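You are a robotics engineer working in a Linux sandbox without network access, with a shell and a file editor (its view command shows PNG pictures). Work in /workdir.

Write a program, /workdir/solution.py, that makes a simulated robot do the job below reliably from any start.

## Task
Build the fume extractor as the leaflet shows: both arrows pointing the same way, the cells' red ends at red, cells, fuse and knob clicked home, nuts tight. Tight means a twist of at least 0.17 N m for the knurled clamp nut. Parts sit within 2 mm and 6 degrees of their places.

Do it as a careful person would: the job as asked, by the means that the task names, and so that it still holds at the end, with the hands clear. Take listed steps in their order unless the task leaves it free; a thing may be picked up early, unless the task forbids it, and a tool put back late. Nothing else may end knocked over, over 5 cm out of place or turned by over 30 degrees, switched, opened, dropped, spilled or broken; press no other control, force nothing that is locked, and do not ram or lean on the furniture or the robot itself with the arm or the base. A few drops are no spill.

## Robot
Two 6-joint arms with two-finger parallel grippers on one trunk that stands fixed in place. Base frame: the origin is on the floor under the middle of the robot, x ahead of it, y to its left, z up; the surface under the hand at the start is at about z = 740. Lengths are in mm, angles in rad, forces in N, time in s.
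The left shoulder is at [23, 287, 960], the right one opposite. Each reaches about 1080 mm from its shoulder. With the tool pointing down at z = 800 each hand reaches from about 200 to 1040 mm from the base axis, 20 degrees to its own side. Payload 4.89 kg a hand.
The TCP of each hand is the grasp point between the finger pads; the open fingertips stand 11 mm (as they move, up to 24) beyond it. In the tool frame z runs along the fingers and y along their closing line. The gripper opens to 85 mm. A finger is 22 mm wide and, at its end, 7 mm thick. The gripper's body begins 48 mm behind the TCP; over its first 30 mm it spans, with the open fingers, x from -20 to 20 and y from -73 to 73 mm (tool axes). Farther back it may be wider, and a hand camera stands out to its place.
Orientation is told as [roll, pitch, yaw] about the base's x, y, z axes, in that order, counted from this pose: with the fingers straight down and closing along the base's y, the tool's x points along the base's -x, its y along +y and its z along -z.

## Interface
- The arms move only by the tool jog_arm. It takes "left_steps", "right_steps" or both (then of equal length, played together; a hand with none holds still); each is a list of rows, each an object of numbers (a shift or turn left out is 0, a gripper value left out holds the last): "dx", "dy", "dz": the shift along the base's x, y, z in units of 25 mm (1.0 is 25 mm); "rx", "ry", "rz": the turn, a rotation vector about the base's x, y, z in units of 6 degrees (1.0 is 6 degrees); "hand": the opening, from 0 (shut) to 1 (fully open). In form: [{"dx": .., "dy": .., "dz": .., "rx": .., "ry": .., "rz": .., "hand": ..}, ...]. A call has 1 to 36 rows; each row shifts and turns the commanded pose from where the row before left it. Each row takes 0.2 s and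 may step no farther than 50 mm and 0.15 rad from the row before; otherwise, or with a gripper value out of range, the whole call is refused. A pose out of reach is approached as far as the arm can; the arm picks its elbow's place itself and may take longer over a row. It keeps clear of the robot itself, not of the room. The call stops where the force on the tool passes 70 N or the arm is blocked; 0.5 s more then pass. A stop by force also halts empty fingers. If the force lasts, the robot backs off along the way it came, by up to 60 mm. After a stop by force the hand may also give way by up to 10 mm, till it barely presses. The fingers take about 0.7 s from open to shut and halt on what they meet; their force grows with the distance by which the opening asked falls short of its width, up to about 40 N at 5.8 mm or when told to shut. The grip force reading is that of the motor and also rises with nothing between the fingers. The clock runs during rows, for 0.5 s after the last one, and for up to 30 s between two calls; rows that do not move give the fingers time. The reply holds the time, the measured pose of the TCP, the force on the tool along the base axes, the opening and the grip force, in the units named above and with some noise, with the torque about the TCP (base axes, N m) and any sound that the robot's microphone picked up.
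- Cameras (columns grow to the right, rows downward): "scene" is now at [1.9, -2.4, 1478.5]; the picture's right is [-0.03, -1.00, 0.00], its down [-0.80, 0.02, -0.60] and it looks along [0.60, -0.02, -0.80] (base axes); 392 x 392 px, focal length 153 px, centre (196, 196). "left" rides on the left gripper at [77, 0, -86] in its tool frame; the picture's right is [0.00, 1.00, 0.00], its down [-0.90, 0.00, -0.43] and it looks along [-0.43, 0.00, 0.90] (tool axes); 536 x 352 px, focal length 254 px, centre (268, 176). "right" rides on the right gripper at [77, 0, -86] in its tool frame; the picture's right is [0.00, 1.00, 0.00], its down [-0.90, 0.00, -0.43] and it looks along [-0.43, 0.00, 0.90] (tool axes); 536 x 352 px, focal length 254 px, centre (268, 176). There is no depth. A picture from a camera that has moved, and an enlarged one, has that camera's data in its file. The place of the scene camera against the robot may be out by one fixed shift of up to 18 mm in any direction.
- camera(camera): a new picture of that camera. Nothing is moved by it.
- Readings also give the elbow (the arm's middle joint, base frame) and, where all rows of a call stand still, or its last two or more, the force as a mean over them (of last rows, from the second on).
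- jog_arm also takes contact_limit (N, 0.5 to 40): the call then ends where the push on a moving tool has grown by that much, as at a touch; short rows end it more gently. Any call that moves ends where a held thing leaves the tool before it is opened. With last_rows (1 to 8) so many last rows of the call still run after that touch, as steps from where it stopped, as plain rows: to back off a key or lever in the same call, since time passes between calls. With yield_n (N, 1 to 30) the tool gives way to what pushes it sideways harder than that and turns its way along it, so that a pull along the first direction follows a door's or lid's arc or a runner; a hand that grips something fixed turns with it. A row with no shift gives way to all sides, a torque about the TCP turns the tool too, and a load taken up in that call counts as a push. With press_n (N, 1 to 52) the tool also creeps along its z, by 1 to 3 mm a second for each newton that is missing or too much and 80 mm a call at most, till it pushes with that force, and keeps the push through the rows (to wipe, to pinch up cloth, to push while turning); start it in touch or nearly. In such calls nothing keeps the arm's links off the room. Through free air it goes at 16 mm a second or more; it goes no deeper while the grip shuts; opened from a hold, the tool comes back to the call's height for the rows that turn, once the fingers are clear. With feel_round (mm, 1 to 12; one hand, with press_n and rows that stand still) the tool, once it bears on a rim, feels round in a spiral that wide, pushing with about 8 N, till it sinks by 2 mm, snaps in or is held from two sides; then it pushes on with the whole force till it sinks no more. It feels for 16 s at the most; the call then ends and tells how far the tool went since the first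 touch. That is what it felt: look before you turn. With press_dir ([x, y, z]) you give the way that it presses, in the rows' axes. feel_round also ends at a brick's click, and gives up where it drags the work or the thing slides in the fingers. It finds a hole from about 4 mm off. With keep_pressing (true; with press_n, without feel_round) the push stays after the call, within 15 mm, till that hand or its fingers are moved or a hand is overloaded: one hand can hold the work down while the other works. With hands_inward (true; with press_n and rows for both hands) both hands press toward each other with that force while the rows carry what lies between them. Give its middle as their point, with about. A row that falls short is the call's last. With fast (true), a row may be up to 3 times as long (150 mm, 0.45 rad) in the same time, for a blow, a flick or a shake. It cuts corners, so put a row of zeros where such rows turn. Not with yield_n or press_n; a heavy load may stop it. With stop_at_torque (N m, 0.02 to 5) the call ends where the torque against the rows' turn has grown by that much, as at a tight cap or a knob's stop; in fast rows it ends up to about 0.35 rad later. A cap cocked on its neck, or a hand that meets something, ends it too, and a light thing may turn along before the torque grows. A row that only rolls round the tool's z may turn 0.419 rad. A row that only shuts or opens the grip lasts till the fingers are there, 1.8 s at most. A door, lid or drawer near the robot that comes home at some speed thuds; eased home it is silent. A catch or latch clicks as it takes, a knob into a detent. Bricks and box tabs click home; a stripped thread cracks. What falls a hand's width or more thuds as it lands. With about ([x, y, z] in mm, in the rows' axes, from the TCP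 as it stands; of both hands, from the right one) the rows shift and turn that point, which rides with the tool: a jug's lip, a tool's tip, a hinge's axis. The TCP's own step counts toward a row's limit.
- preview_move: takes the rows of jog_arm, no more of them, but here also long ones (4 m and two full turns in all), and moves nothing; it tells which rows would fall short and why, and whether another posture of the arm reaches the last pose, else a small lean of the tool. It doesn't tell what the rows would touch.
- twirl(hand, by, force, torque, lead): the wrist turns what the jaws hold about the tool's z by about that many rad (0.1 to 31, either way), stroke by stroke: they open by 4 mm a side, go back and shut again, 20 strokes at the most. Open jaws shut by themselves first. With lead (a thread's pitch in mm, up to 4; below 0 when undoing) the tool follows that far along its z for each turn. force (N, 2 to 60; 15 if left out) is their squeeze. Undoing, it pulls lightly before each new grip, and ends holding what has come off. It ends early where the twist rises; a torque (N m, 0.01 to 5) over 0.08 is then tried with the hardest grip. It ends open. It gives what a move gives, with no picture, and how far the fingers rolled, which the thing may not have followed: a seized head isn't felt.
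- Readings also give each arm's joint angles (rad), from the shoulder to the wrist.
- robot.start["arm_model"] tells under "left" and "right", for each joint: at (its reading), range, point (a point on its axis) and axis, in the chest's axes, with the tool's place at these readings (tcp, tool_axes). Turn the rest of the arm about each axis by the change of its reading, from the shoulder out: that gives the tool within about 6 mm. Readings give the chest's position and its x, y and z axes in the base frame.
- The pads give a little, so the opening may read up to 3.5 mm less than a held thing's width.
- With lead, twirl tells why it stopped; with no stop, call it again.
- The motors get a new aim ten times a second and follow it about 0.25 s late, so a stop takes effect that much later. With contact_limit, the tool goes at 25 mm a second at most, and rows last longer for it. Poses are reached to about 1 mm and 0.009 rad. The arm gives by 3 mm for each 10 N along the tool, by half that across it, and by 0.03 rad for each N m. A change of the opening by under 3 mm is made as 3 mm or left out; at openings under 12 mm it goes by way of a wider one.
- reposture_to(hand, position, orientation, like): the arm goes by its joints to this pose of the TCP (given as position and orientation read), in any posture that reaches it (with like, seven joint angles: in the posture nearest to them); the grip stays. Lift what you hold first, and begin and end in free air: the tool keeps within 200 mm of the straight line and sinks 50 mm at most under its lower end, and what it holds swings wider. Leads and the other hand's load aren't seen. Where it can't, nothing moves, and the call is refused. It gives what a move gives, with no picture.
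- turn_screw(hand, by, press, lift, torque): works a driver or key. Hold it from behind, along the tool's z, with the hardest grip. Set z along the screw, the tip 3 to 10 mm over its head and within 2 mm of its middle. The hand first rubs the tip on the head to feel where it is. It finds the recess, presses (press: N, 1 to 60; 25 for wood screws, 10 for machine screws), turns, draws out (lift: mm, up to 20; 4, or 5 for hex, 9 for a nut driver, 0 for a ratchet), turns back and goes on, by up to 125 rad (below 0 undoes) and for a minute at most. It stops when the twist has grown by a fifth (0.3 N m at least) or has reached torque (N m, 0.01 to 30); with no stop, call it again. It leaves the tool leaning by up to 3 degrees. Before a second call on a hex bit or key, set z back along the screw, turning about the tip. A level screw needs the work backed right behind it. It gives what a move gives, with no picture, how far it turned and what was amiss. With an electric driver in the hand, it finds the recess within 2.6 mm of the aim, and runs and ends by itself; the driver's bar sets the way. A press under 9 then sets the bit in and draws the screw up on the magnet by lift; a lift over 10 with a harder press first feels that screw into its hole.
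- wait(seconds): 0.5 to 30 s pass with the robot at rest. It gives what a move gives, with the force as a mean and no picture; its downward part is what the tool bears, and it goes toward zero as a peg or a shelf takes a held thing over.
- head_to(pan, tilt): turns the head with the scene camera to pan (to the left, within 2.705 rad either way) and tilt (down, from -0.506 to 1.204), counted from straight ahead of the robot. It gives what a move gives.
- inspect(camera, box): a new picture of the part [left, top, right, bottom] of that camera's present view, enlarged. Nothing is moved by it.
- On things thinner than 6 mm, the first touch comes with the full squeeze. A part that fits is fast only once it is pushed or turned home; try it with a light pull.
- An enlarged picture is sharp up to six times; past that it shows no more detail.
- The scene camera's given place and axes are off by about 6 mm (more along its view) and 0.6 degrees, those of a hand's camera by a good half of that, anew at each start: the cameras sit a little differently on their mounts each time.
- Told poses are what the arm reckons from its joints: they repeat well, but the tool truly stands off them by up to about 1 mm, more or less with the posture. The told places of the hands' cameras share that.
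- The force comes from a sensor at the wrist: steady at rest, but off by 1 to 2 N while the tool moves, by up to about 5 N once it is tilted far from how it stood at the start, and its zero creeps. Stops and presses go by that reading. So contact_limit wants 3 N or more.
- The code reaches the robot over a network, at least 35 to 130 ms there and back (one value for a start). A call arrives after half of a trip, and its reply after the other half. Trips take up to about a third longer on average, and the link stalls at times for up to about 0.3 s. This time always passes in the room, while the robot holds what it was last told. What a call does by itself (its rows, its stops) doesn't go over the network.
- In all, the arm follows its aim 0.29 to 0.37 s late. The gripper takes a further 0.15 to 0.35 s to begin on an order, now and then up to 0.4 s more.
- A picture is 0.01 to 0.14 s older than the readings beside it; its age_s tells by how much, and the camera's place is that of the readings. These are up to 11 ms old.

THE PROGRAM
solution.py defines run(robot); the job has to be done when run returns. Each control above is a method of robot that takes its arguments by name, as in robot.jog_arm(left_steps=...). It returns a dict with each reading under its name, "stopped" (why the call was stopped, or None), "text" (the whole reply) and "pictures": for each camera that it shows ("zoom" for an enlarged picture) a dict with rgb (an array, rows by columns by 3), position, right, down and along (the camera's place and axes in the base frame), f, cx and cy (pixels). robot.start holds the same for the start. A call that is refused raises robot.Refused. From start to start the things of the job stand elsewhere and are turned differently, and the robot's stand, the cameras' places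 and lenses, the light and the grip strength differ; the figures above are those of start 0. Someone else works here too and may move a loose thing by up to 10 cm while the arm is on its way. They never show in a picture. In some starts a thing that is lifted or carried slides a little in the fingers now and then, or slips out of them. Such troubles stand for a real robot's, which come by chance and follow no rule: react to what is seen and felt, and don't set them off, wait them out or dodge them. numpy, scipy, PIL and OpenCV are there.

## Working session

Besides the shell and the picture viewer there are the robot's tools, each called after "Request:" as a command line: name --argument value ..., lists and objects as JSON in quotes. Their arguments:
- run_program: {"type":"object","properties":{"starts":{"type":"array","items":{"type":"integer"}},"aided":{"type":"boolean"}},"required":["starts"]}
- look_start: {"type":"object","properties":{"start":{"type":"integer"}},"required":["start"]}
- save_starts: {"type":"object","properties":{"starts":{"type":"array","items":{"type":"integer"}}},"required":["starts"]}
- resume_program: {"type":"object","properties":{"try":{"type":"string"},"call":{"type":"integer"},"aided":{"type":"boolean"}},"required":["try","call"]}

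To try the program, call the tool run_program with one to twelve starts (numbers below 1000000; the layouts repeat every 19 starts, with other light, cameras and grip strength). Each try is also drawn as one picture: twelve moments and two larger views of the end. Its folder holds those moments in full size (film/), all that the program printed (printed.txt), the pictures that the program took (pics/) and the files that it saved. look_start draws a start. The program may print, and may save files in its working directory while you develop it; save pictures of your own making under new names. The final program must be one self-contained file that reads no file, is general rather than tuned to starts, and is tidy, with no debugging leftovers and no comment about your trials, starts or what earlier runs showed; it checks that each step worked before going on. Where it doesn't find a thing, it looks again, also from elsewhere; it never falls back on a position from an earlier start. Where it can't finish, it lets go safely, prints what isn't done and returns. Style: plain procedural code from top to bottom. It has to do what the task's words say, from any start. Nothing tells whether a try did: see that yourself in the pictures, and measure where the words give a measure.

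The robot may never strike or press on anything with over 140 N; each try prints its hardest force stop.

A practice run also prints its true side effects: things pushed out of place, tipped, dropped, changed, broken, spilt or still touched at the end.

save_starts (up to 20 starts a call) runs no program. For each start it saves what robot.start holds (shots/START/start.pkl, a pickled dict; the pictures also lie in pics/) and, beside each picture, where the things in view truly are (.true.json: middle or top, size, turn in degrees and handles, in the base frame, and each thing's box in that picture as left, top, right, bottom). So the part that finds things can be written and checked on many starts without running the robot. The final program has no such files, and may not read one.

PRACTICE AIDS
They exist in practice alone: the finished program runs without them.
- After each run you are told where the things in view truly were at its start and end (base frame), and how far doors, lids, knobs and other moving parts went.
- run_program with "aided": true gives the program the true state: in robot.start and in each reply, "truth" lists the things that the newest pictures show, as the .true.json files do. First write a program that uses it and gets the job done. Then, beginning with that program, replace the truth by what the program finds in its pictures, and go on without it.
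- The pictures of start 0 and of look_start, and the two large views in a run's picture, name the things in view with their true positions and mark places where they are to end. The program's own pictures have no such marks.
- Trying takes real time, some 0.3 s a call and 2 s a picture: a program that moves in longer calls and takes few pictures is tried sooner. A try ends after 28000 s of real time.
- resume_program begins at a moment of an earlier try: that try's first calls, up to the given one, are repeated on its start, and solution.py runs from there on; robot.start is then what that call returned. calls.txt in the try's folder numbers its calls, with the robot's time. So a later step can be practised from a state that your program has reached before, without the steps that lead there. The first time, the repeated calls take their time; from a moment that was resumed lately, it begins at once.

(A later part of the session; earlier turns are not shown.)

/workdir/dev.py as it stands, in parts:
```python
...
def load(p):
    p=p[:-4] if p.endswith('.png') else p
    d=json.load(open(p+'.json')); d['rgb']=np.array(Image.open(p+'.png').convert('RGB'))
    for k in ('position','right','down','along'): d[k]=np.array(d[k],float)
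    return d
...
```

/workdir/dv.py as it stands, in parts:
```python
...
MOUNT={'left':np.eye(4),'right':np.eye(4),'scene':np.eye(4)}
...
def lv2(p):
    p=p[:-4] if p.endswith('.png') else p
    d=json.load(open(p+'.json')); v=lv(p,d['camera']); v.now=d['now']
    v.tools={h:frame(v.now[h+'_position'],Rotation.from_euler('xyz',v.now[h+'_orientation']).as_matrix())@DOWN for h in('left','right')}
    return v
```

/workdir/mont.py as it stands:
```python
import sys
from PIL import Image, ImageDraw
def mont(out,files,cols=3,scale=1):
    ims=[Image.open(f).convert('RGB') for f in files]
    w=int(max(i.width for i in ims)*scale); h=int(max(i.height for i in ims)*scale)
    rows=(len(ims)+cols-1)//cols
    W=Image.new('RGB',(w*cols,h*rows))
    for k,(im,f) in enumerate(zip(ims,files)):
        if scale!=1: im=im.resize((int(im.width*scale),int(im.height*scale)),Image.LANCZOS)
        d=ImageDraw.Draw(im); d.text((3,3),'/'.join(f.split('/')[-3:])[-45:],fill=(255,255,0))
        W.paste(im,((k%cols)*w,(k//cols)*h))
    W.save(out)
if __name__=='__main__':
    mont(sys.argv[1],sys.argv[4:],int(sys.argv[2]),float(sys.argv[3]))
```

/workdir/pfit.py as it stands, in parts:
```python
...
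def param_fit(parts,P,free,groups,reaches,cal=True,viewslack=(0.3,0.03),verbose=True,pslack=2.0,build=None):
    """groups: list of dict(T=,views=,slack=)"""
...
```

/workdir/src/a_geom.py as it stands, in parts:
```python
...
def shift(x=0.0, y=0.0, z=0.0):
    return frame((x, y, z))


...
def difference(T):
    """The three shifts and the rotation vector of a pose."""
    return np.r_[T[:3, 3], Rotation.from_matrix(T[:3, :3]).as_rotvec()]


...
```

View /workdir/pics/a.png

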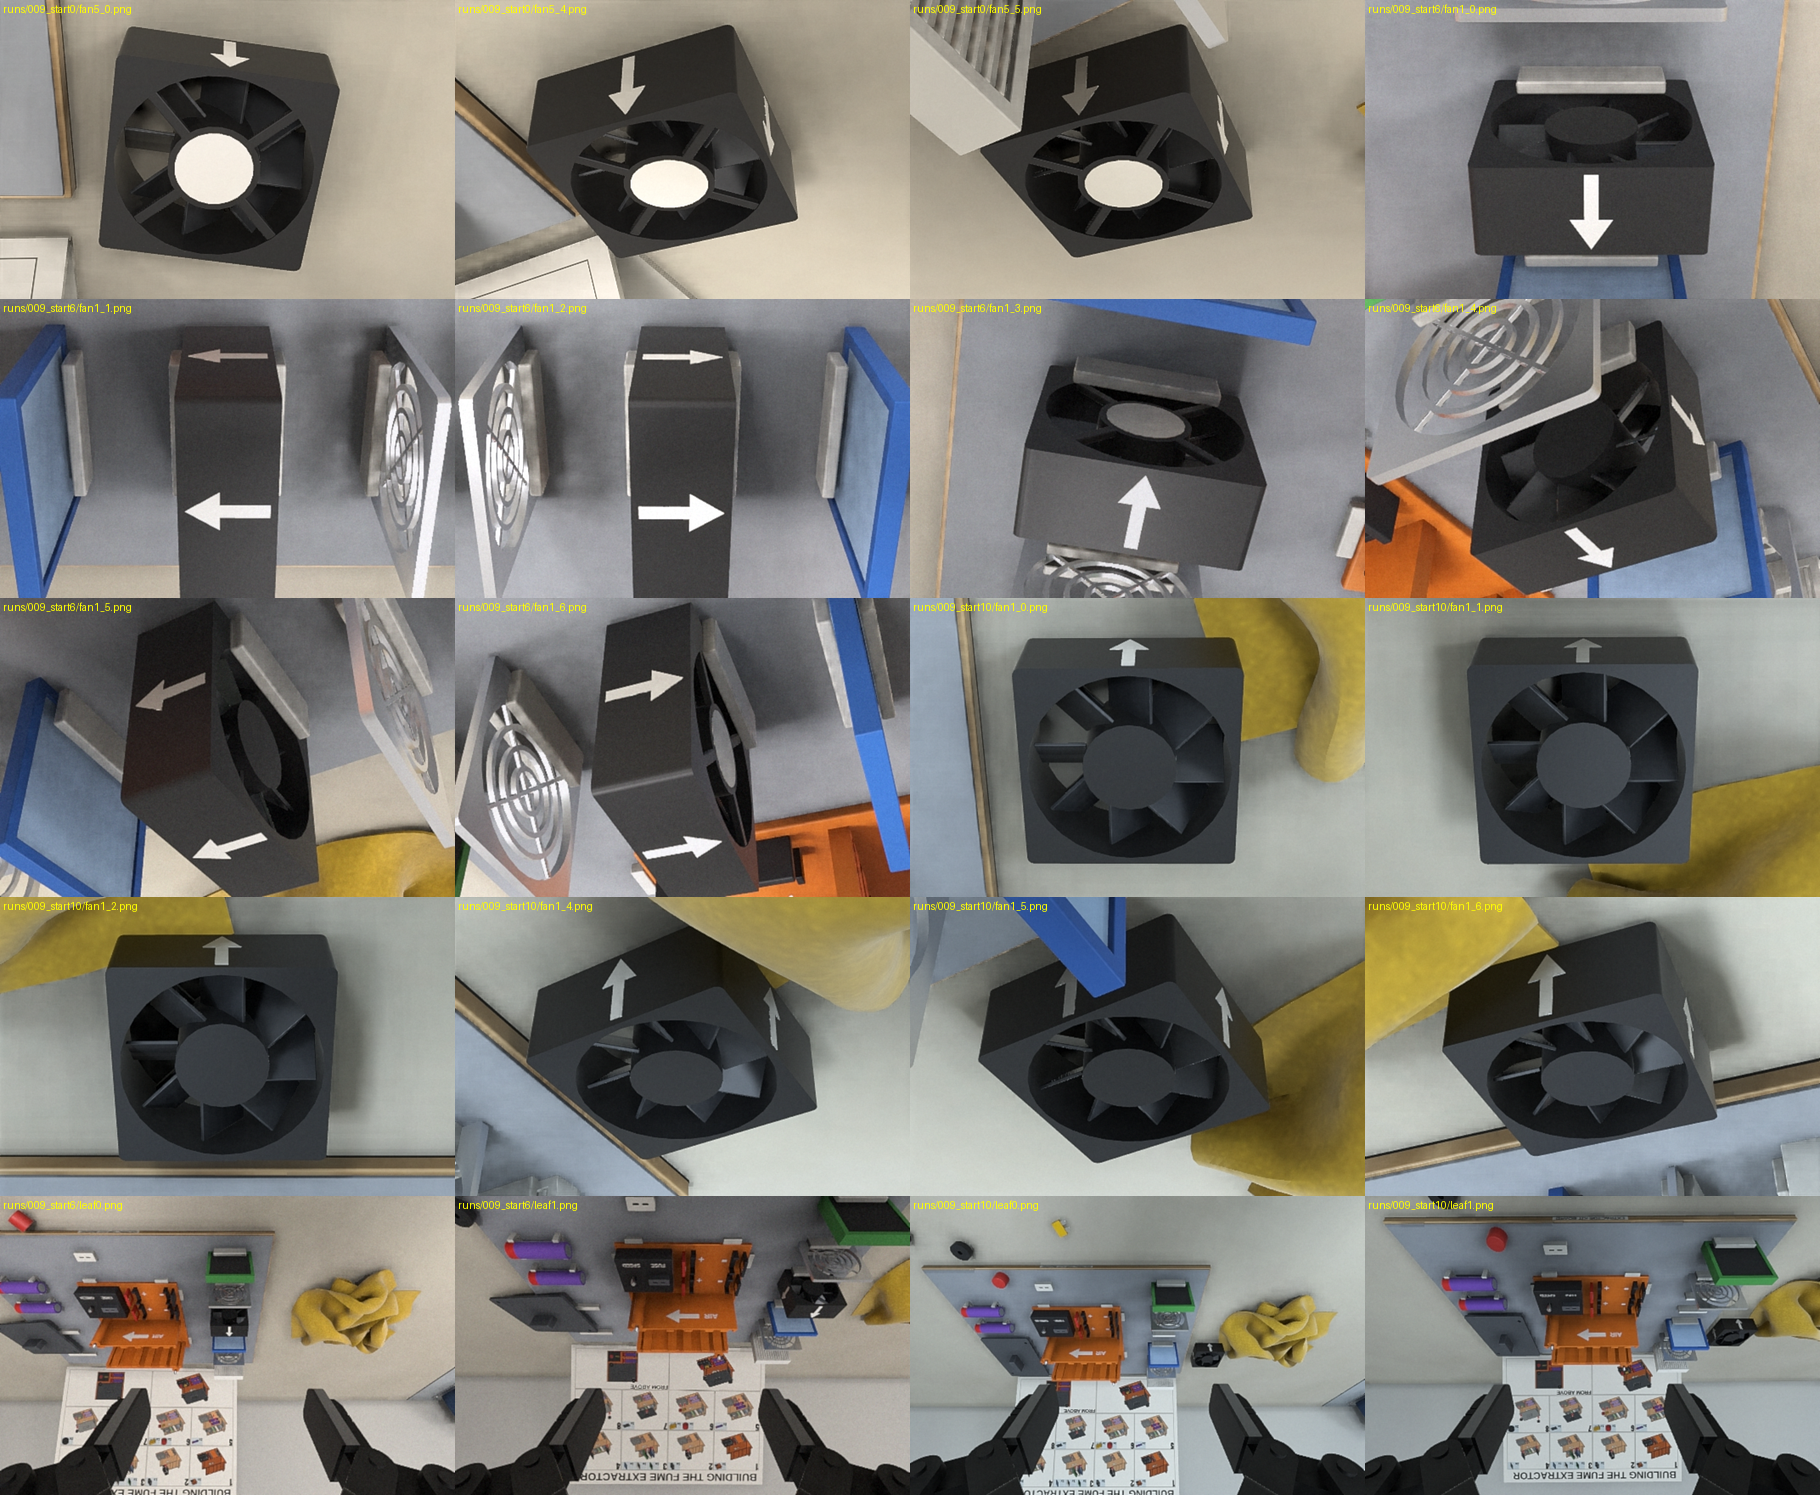

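View /workdir/pics/b.png

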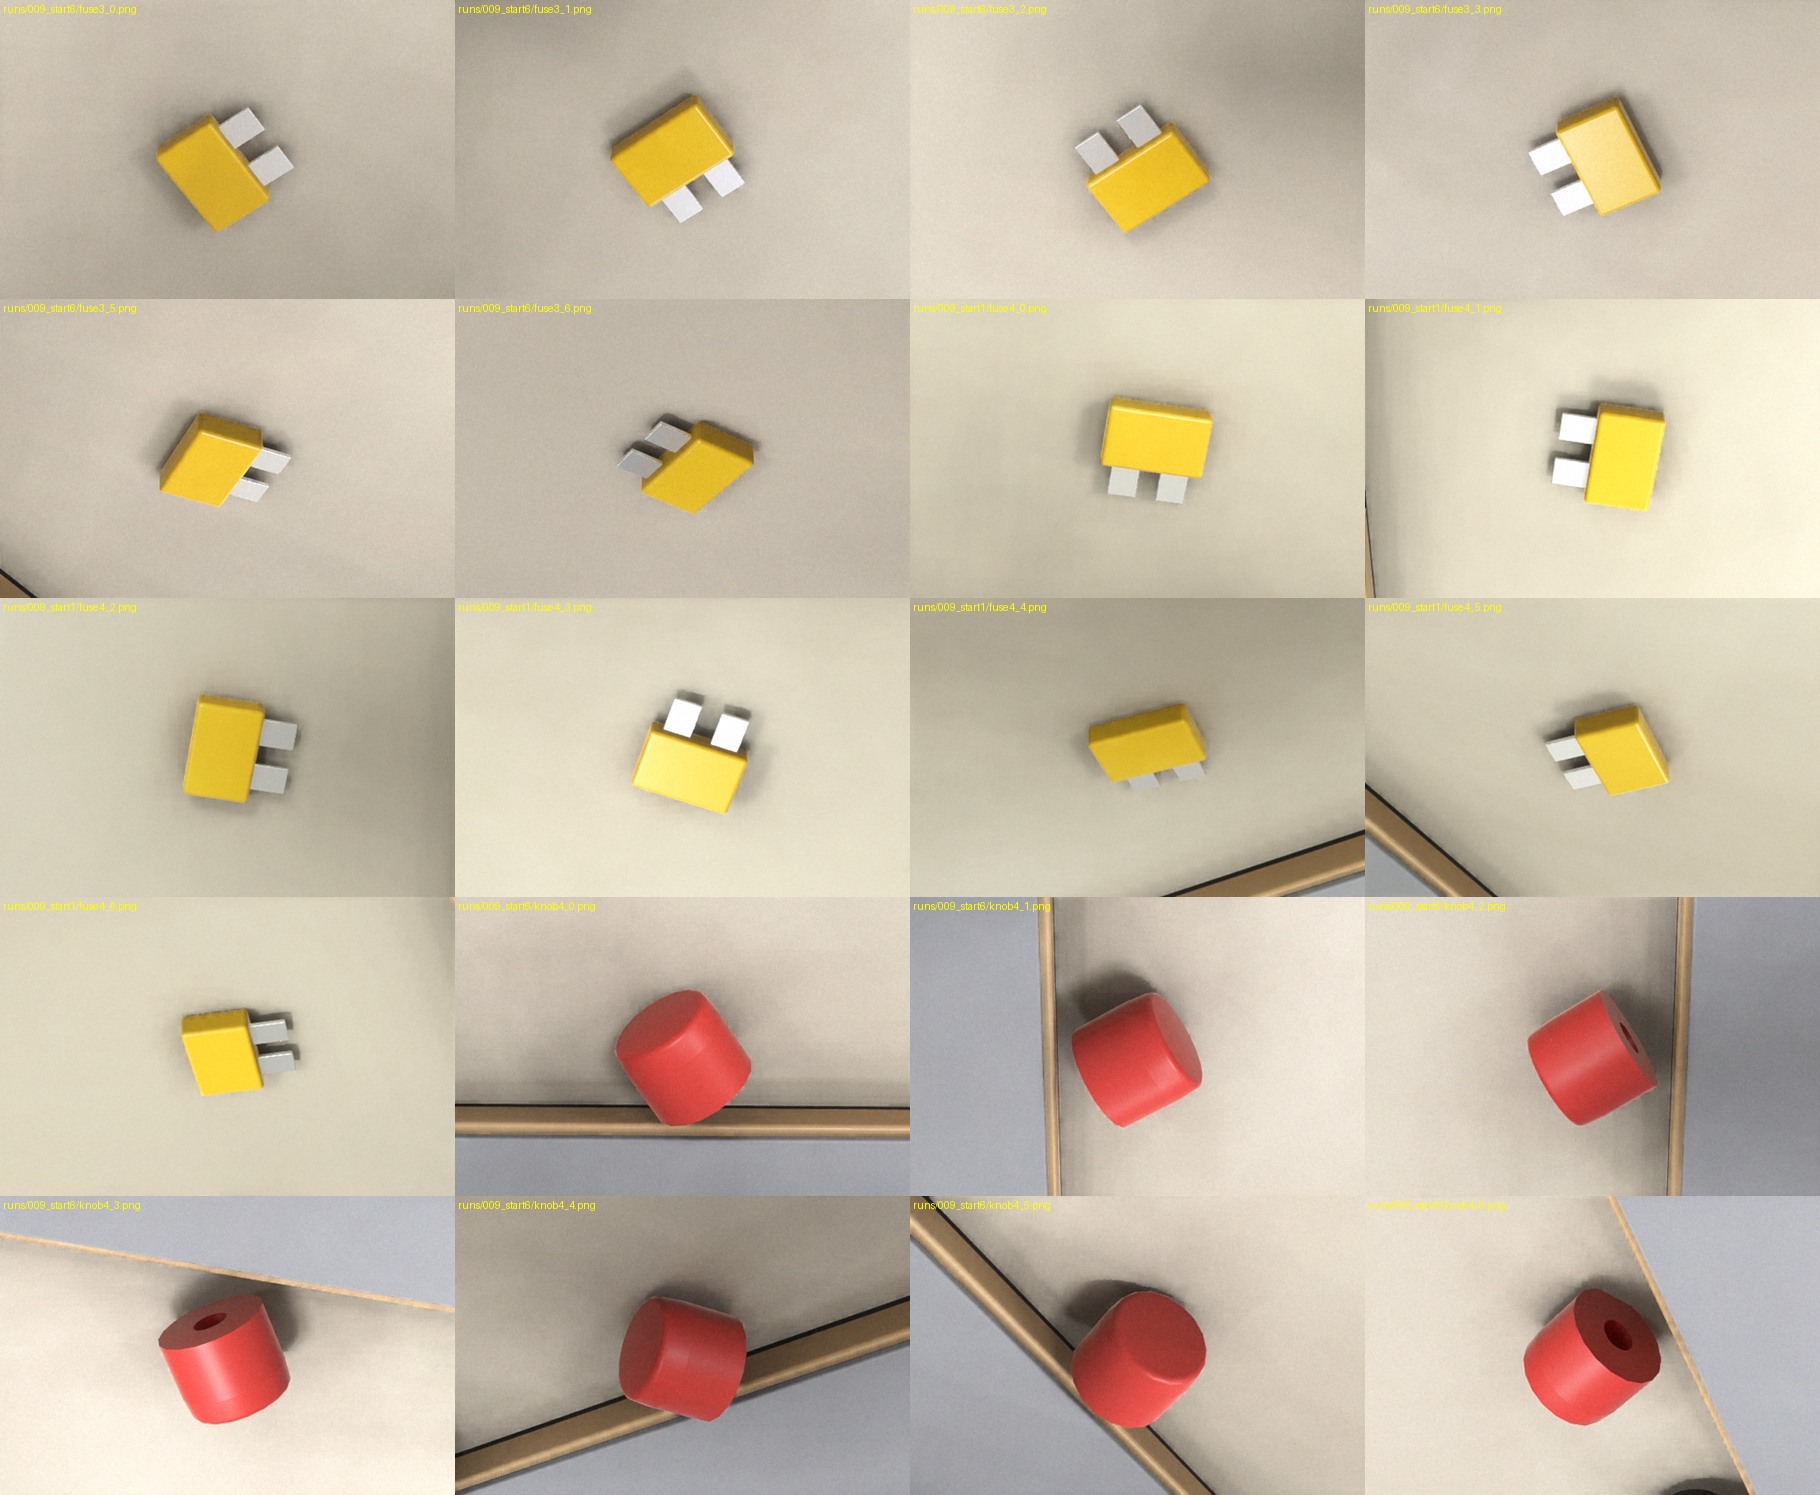

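```bash
cd /workdir && python3 mont.py pics/a.png 4 0.85 runs/009_start0/guard*.png runs/009_start0/filter*.png runs/009_start0/cover*.png runs/009_start1/cover*.png && python3 mont.py pics/b.png 4 0.85 runs/009_start1/cell*.png runs/009_start0/cell8*.png runs/009_start0/nut9*.png runs/009_start0/fuse12_[014].png
```

```text
(no output)
```

View /workdir/pics/a.png

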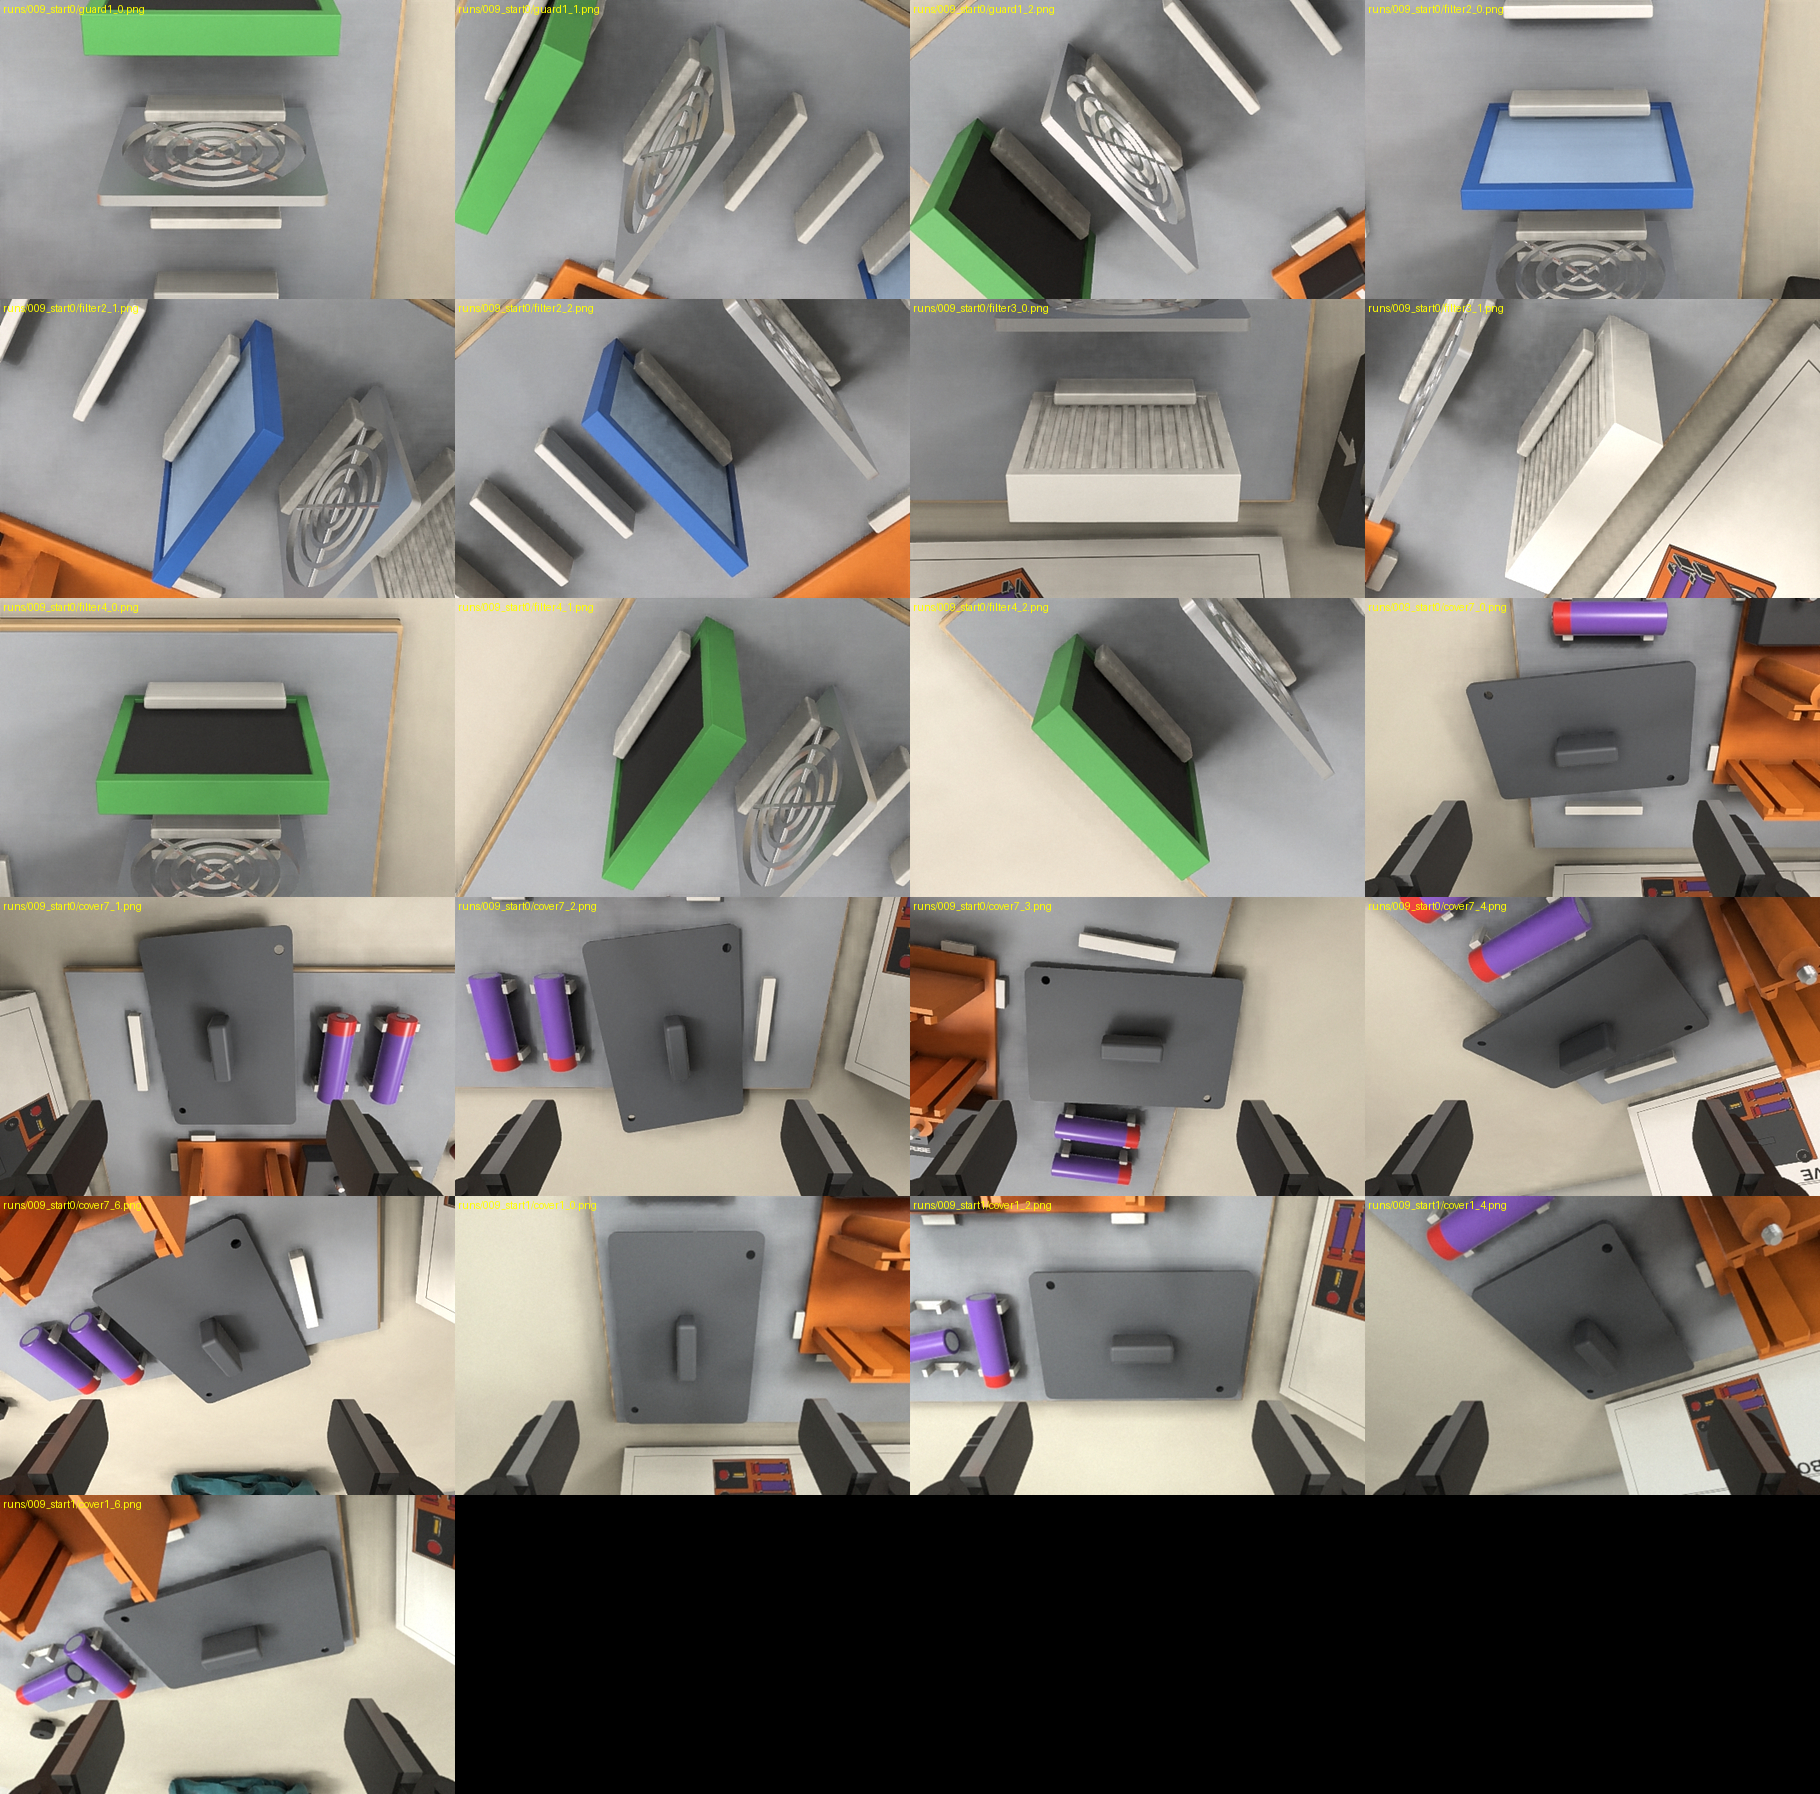

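View /workdir/pics/b.png

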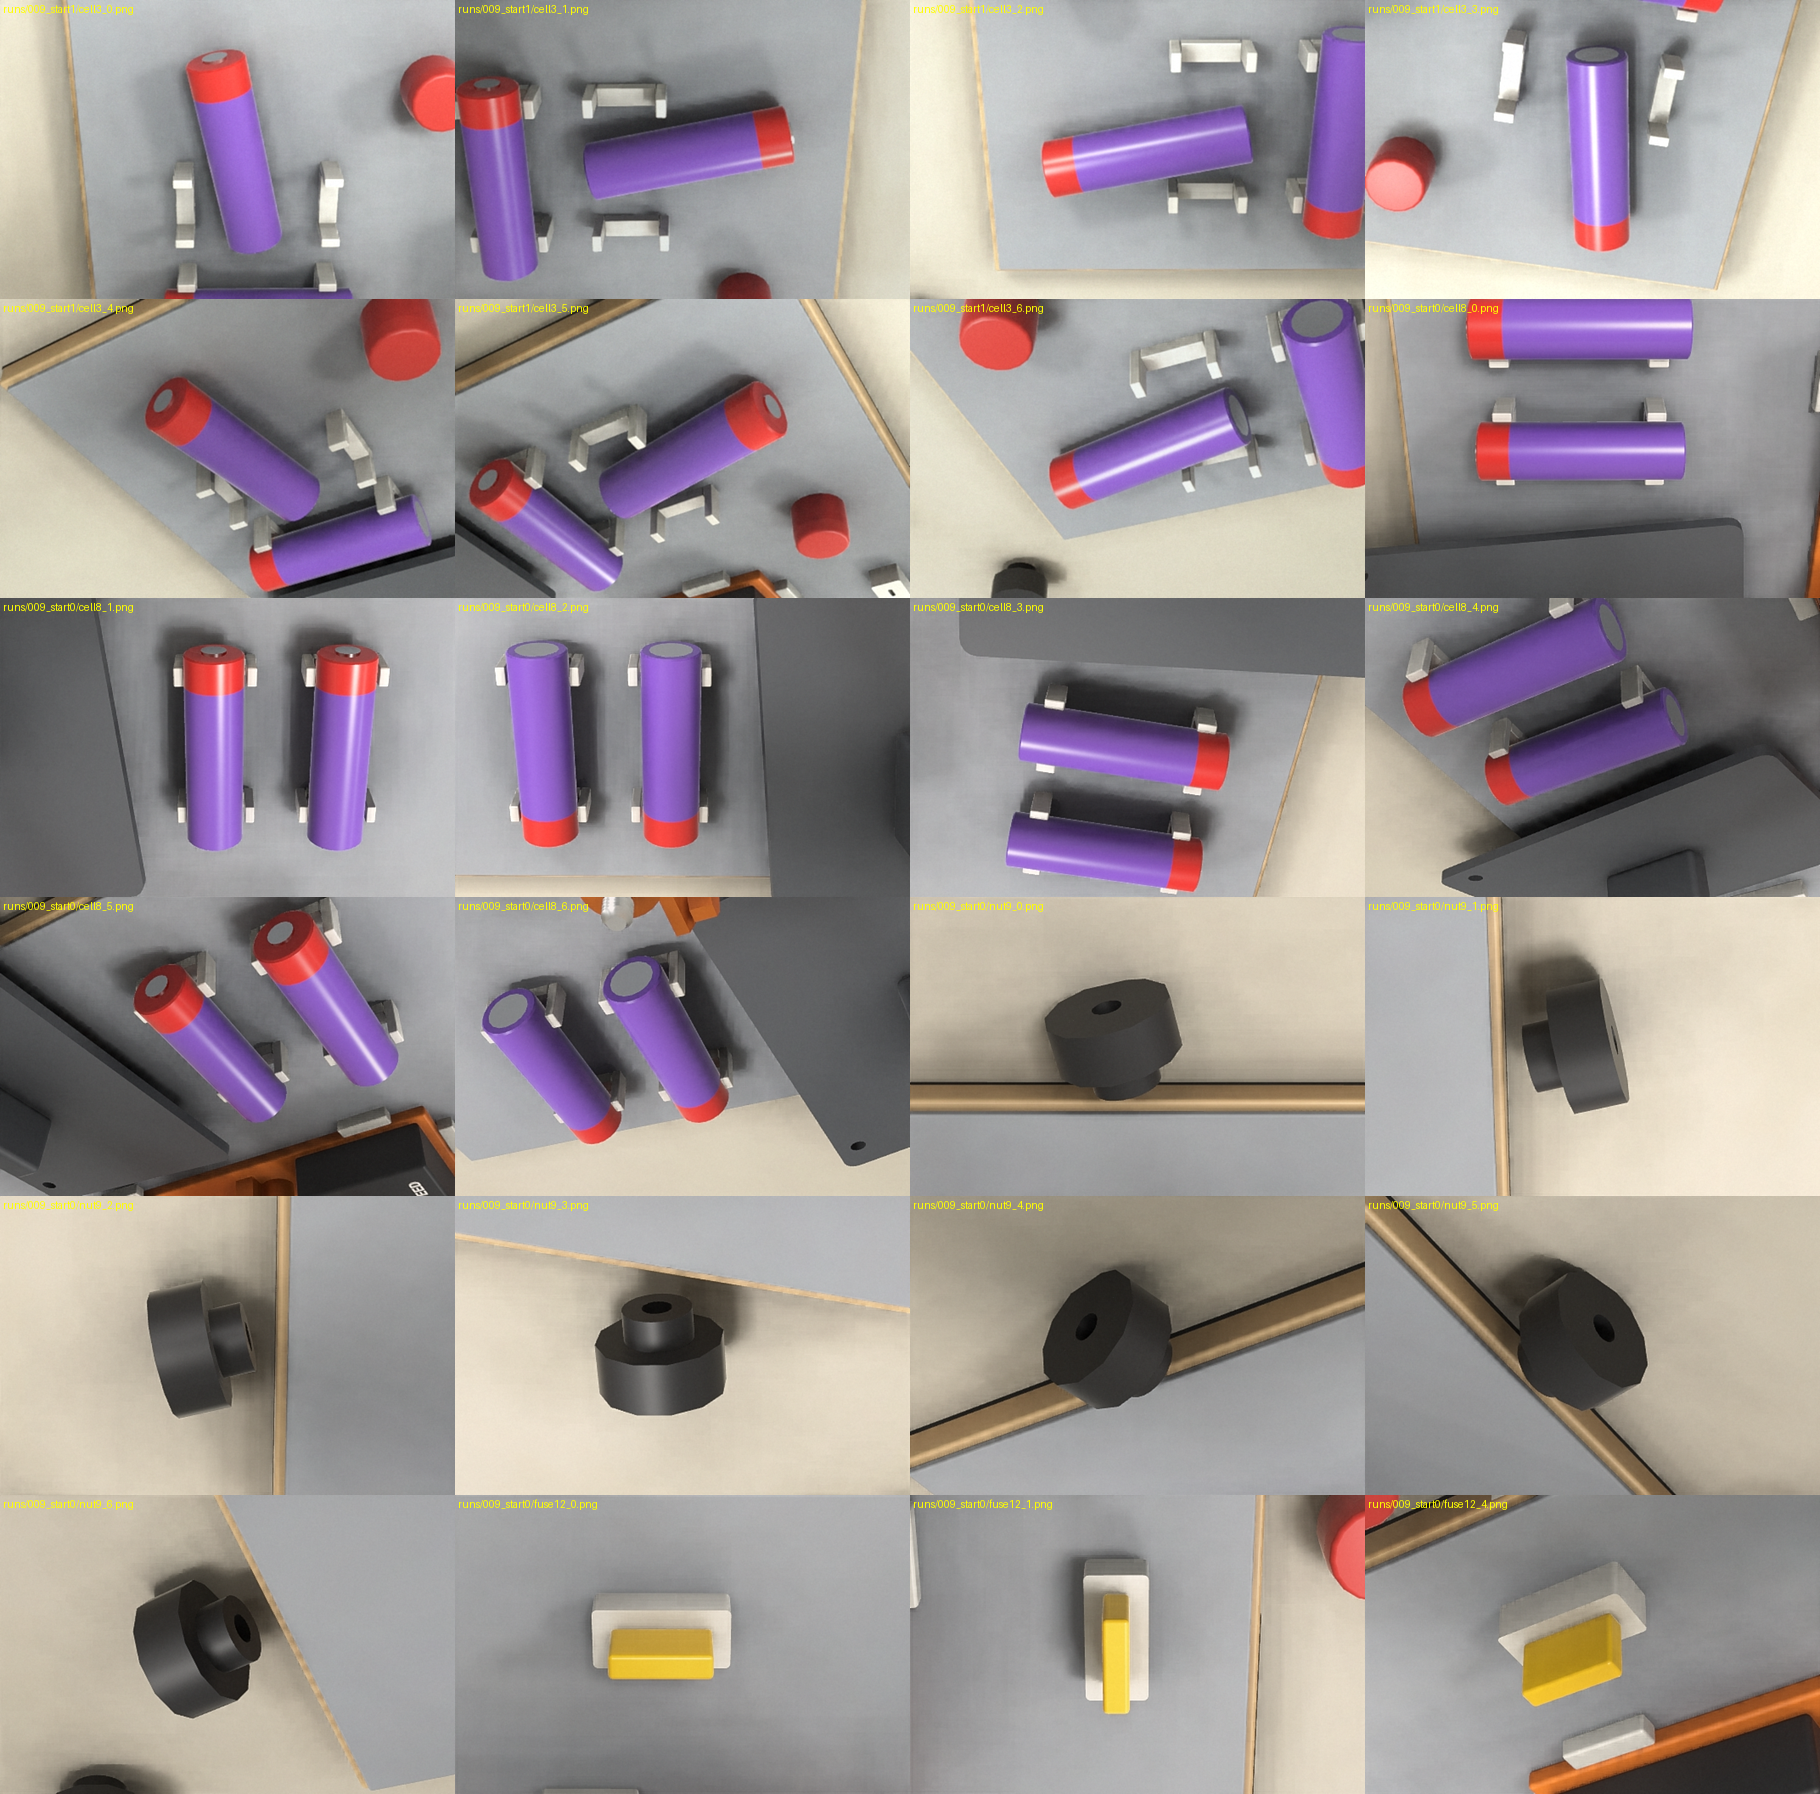

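```bash
cd /workdir && cat > mfit.py <<'EOF'
from pfit import *
import pickle, hfit
np.set_printoptions(suppress=True,linewidth=200)
P0,M0,T0=pickle.load(open('h0.pkl','rb')); print({k:round(float(v),2) for k,v in P0.items()}); print(difference(T0))
HS={0:(623,-55),6:(623,45),1:(723,45),10:(673,95)}
cal={}
for k,(x,y) in HS.items():
    MOUNT['left']=np.eye(4)
    vs=[lv2(f) for f in sorted(glob.glob(f'runs/009_start{k}/housing_*.png'))]
    g=dict(T=shift(x,y,750),views=vs,slack=[1,1,1,.3,.3,.3])
    param_fit(hfit.parts,P0,[],[g],(6,6,4,4,3,2,2,1,1,.6,.6))
    cal[k]=(MOUNT['left'].copy(),g['T'])
pickle.dump(cal,open('cal9.pkl','wb'))
EOF
time python3 mfit.py
```

```text
{'bx0': -79.3, 'bx1': 80.31, 'by': 77.58, 'bz': 4.33, 'w0': -2.11, 'w1': 1.85, 'w2': 62.79, 'w3': 66.94, 'wy': 71.24, 'wz': 65.08, 'rz': 64.84, 'rd': 4.03, 'ch': 1.59, 'chz': 3.08, 's0': -63.4, 's1': -35.62, 's2': -4.39, 's3': 21.36, 's4': 45.11, 's5': 63.38, 'play': 0.3, 'cx0': -75.14, 'cx1': -23.9, 'cy0': -75.46, 'cy1': -12.33, 'cz': 23.88, 'fx': -49.48, 'fy': -27.95, 'fz': 32.29, 'fl': 12.02, 'fw': 4.6, 'kx': -49.67, 'ky': -57.95, 'kz': 35.54, 'kr': 2.3, 'px0': -7.1, 'px1': 71.69, 'py': 57.92, 'pr': 7.02, 'pz': 65.31, 'sr': 2.46, 'sz': 72.49, 'c0': -60.53, 'c1': -27.54, 'e0': -0.89, 'e1': 2.66, 'e2': 69.41, 'e3': 72.84, 'ew': 10.72, 'ez': 23.15, 'k0': 11.97, 'k1': 59.9, 'kw': 2.85, 'ki': 9.77, 'ko': 12.42, 'kh': 17.87, 'plus': 22.3, 'minus': 50.02, 'bottom': 3.4}
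[622.81663514 -54.70474905 751.2584649   -0.00019098   0.00010028  -0.00182036]
[('housing_0', 0.25), ('housing_1', 0.34), ('housing_2', 0.3), ('housing_3', 0.22), ('housing_4', 0.31), ('housing_5', 0.32)]
{}
left [0.1372 1.3744 1.0745 0.0082 0.0084 0.0039]
right [0. 0. 0. 0. 0. 0.]
[623.3456 -54.5449 748.6405  -0.0018   0.0085  -0.0009]
[[-0.15  0.18 -0.39 -0.01 -0.01 -0.  ]
 [ 0.25  0.31  0.24 -0.01  0.01  0.  ]
 [ 0.04  0.17  0.68 -0.01  0.01  0.  ]
 [-0.42 -0.54 -0.68  0.02 -0.02 -0.01]
 [-0.02 -0.32 -0.18  0.01  0.    0.  ]
 [ 0.29  0.21  0.32 -0.01  0.01 -0.  ]]
[('housing_0', 0.75), ('housing_1', 0.74), ('housing_2', 0.74), ('housing_3', 0.7), ('housing_4', 0.73), ('housing_5', 0.76)]
{}
left [-0.3264 -4.2068  4.2122 -0.0064  0.0019 -0.0033]
right [0. 0. 0. 0. 0. 0.]
[623.2071  45.0301 750.2074  -0.0001  -0.0002   0.0007]
[[ 0.13 -0.03 -0.01  0.    0.   -0.  ]
 [-0.07  0.01 -0.1  -0.   -0.   -0.  ]
 [-0.01 -0.11  0.12  0.    0.    0.  ]
 [-0.07  0.06 -0.07 -0.    0.   -0.  ]
 [-0.04  0.03 -0.05 -0.   -0.01  0.  ]
 [ 0.05  0.03  0.1   0.    0.    0.01]]
[('housing_0', 0.72), ('housing_1', 0.29), ('housing_2', 0.71), ('housing_3', 0.68), ('housing_4', 0.7), ('housing_5', 0.76)]
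{}
left [-1.1463 -1.3962 -3.74   -0.0008 -0.0022  0.0079]
right [0. 0. 0. 0. 0. 0.]
[722.9141  44.7428 749.839    0.0006  -0.0001  -0.0011]
[[-0.36  0.42 -0.08 -0.02 -0.01  0.  ]
 [-0.07 -0.04 -0.07  0.   -0.    0.  ]
 [-0.67 -0.07 -0.02  0.   -0.02 -0.  ]
 [ 1.1   0.16  0.58 -0.    0.05 -0.01]
 [ 0.17 -0.09 -0.21  0.    0.    0.  ]
 [-0.16 -0.38 -0.19  0.01 -0.01  0.  ]]
[('housing_0', 0.75), ('housing_1', 0.74), ('housing_2', 0.75), ('housing_3', 0.71), ('housing_4', 0.74), ('housing_5', 0.77)]
{}
left [ 1.8101 -1.8257  1.9459 -0.0036  0.0014  0.0043]
right [0. 0. 0. 0. 0. 0.]
[673.0566  95.5495 750.0344  -0.       0.0004   0.0007]
[[-0.05  0.01 -0.09 -0.   -0.    0.  ]
 [-0.02  0.07 -0.05 -0.    0.   -0.01]
 [ 0.   -0.15  0.07  0.01  0.    0.  ]
 [ 0.04  0.05  0.01 -0.    0.01 -0.  ]
 [-0.    0.11  0.04 -0.   -0.01  0.  ]
 [ 0.03 -0.1   0.03  0.01  0.    0.  ]]
real	0m11.448s
user	0m20.129s
sys	0m0.128s
```

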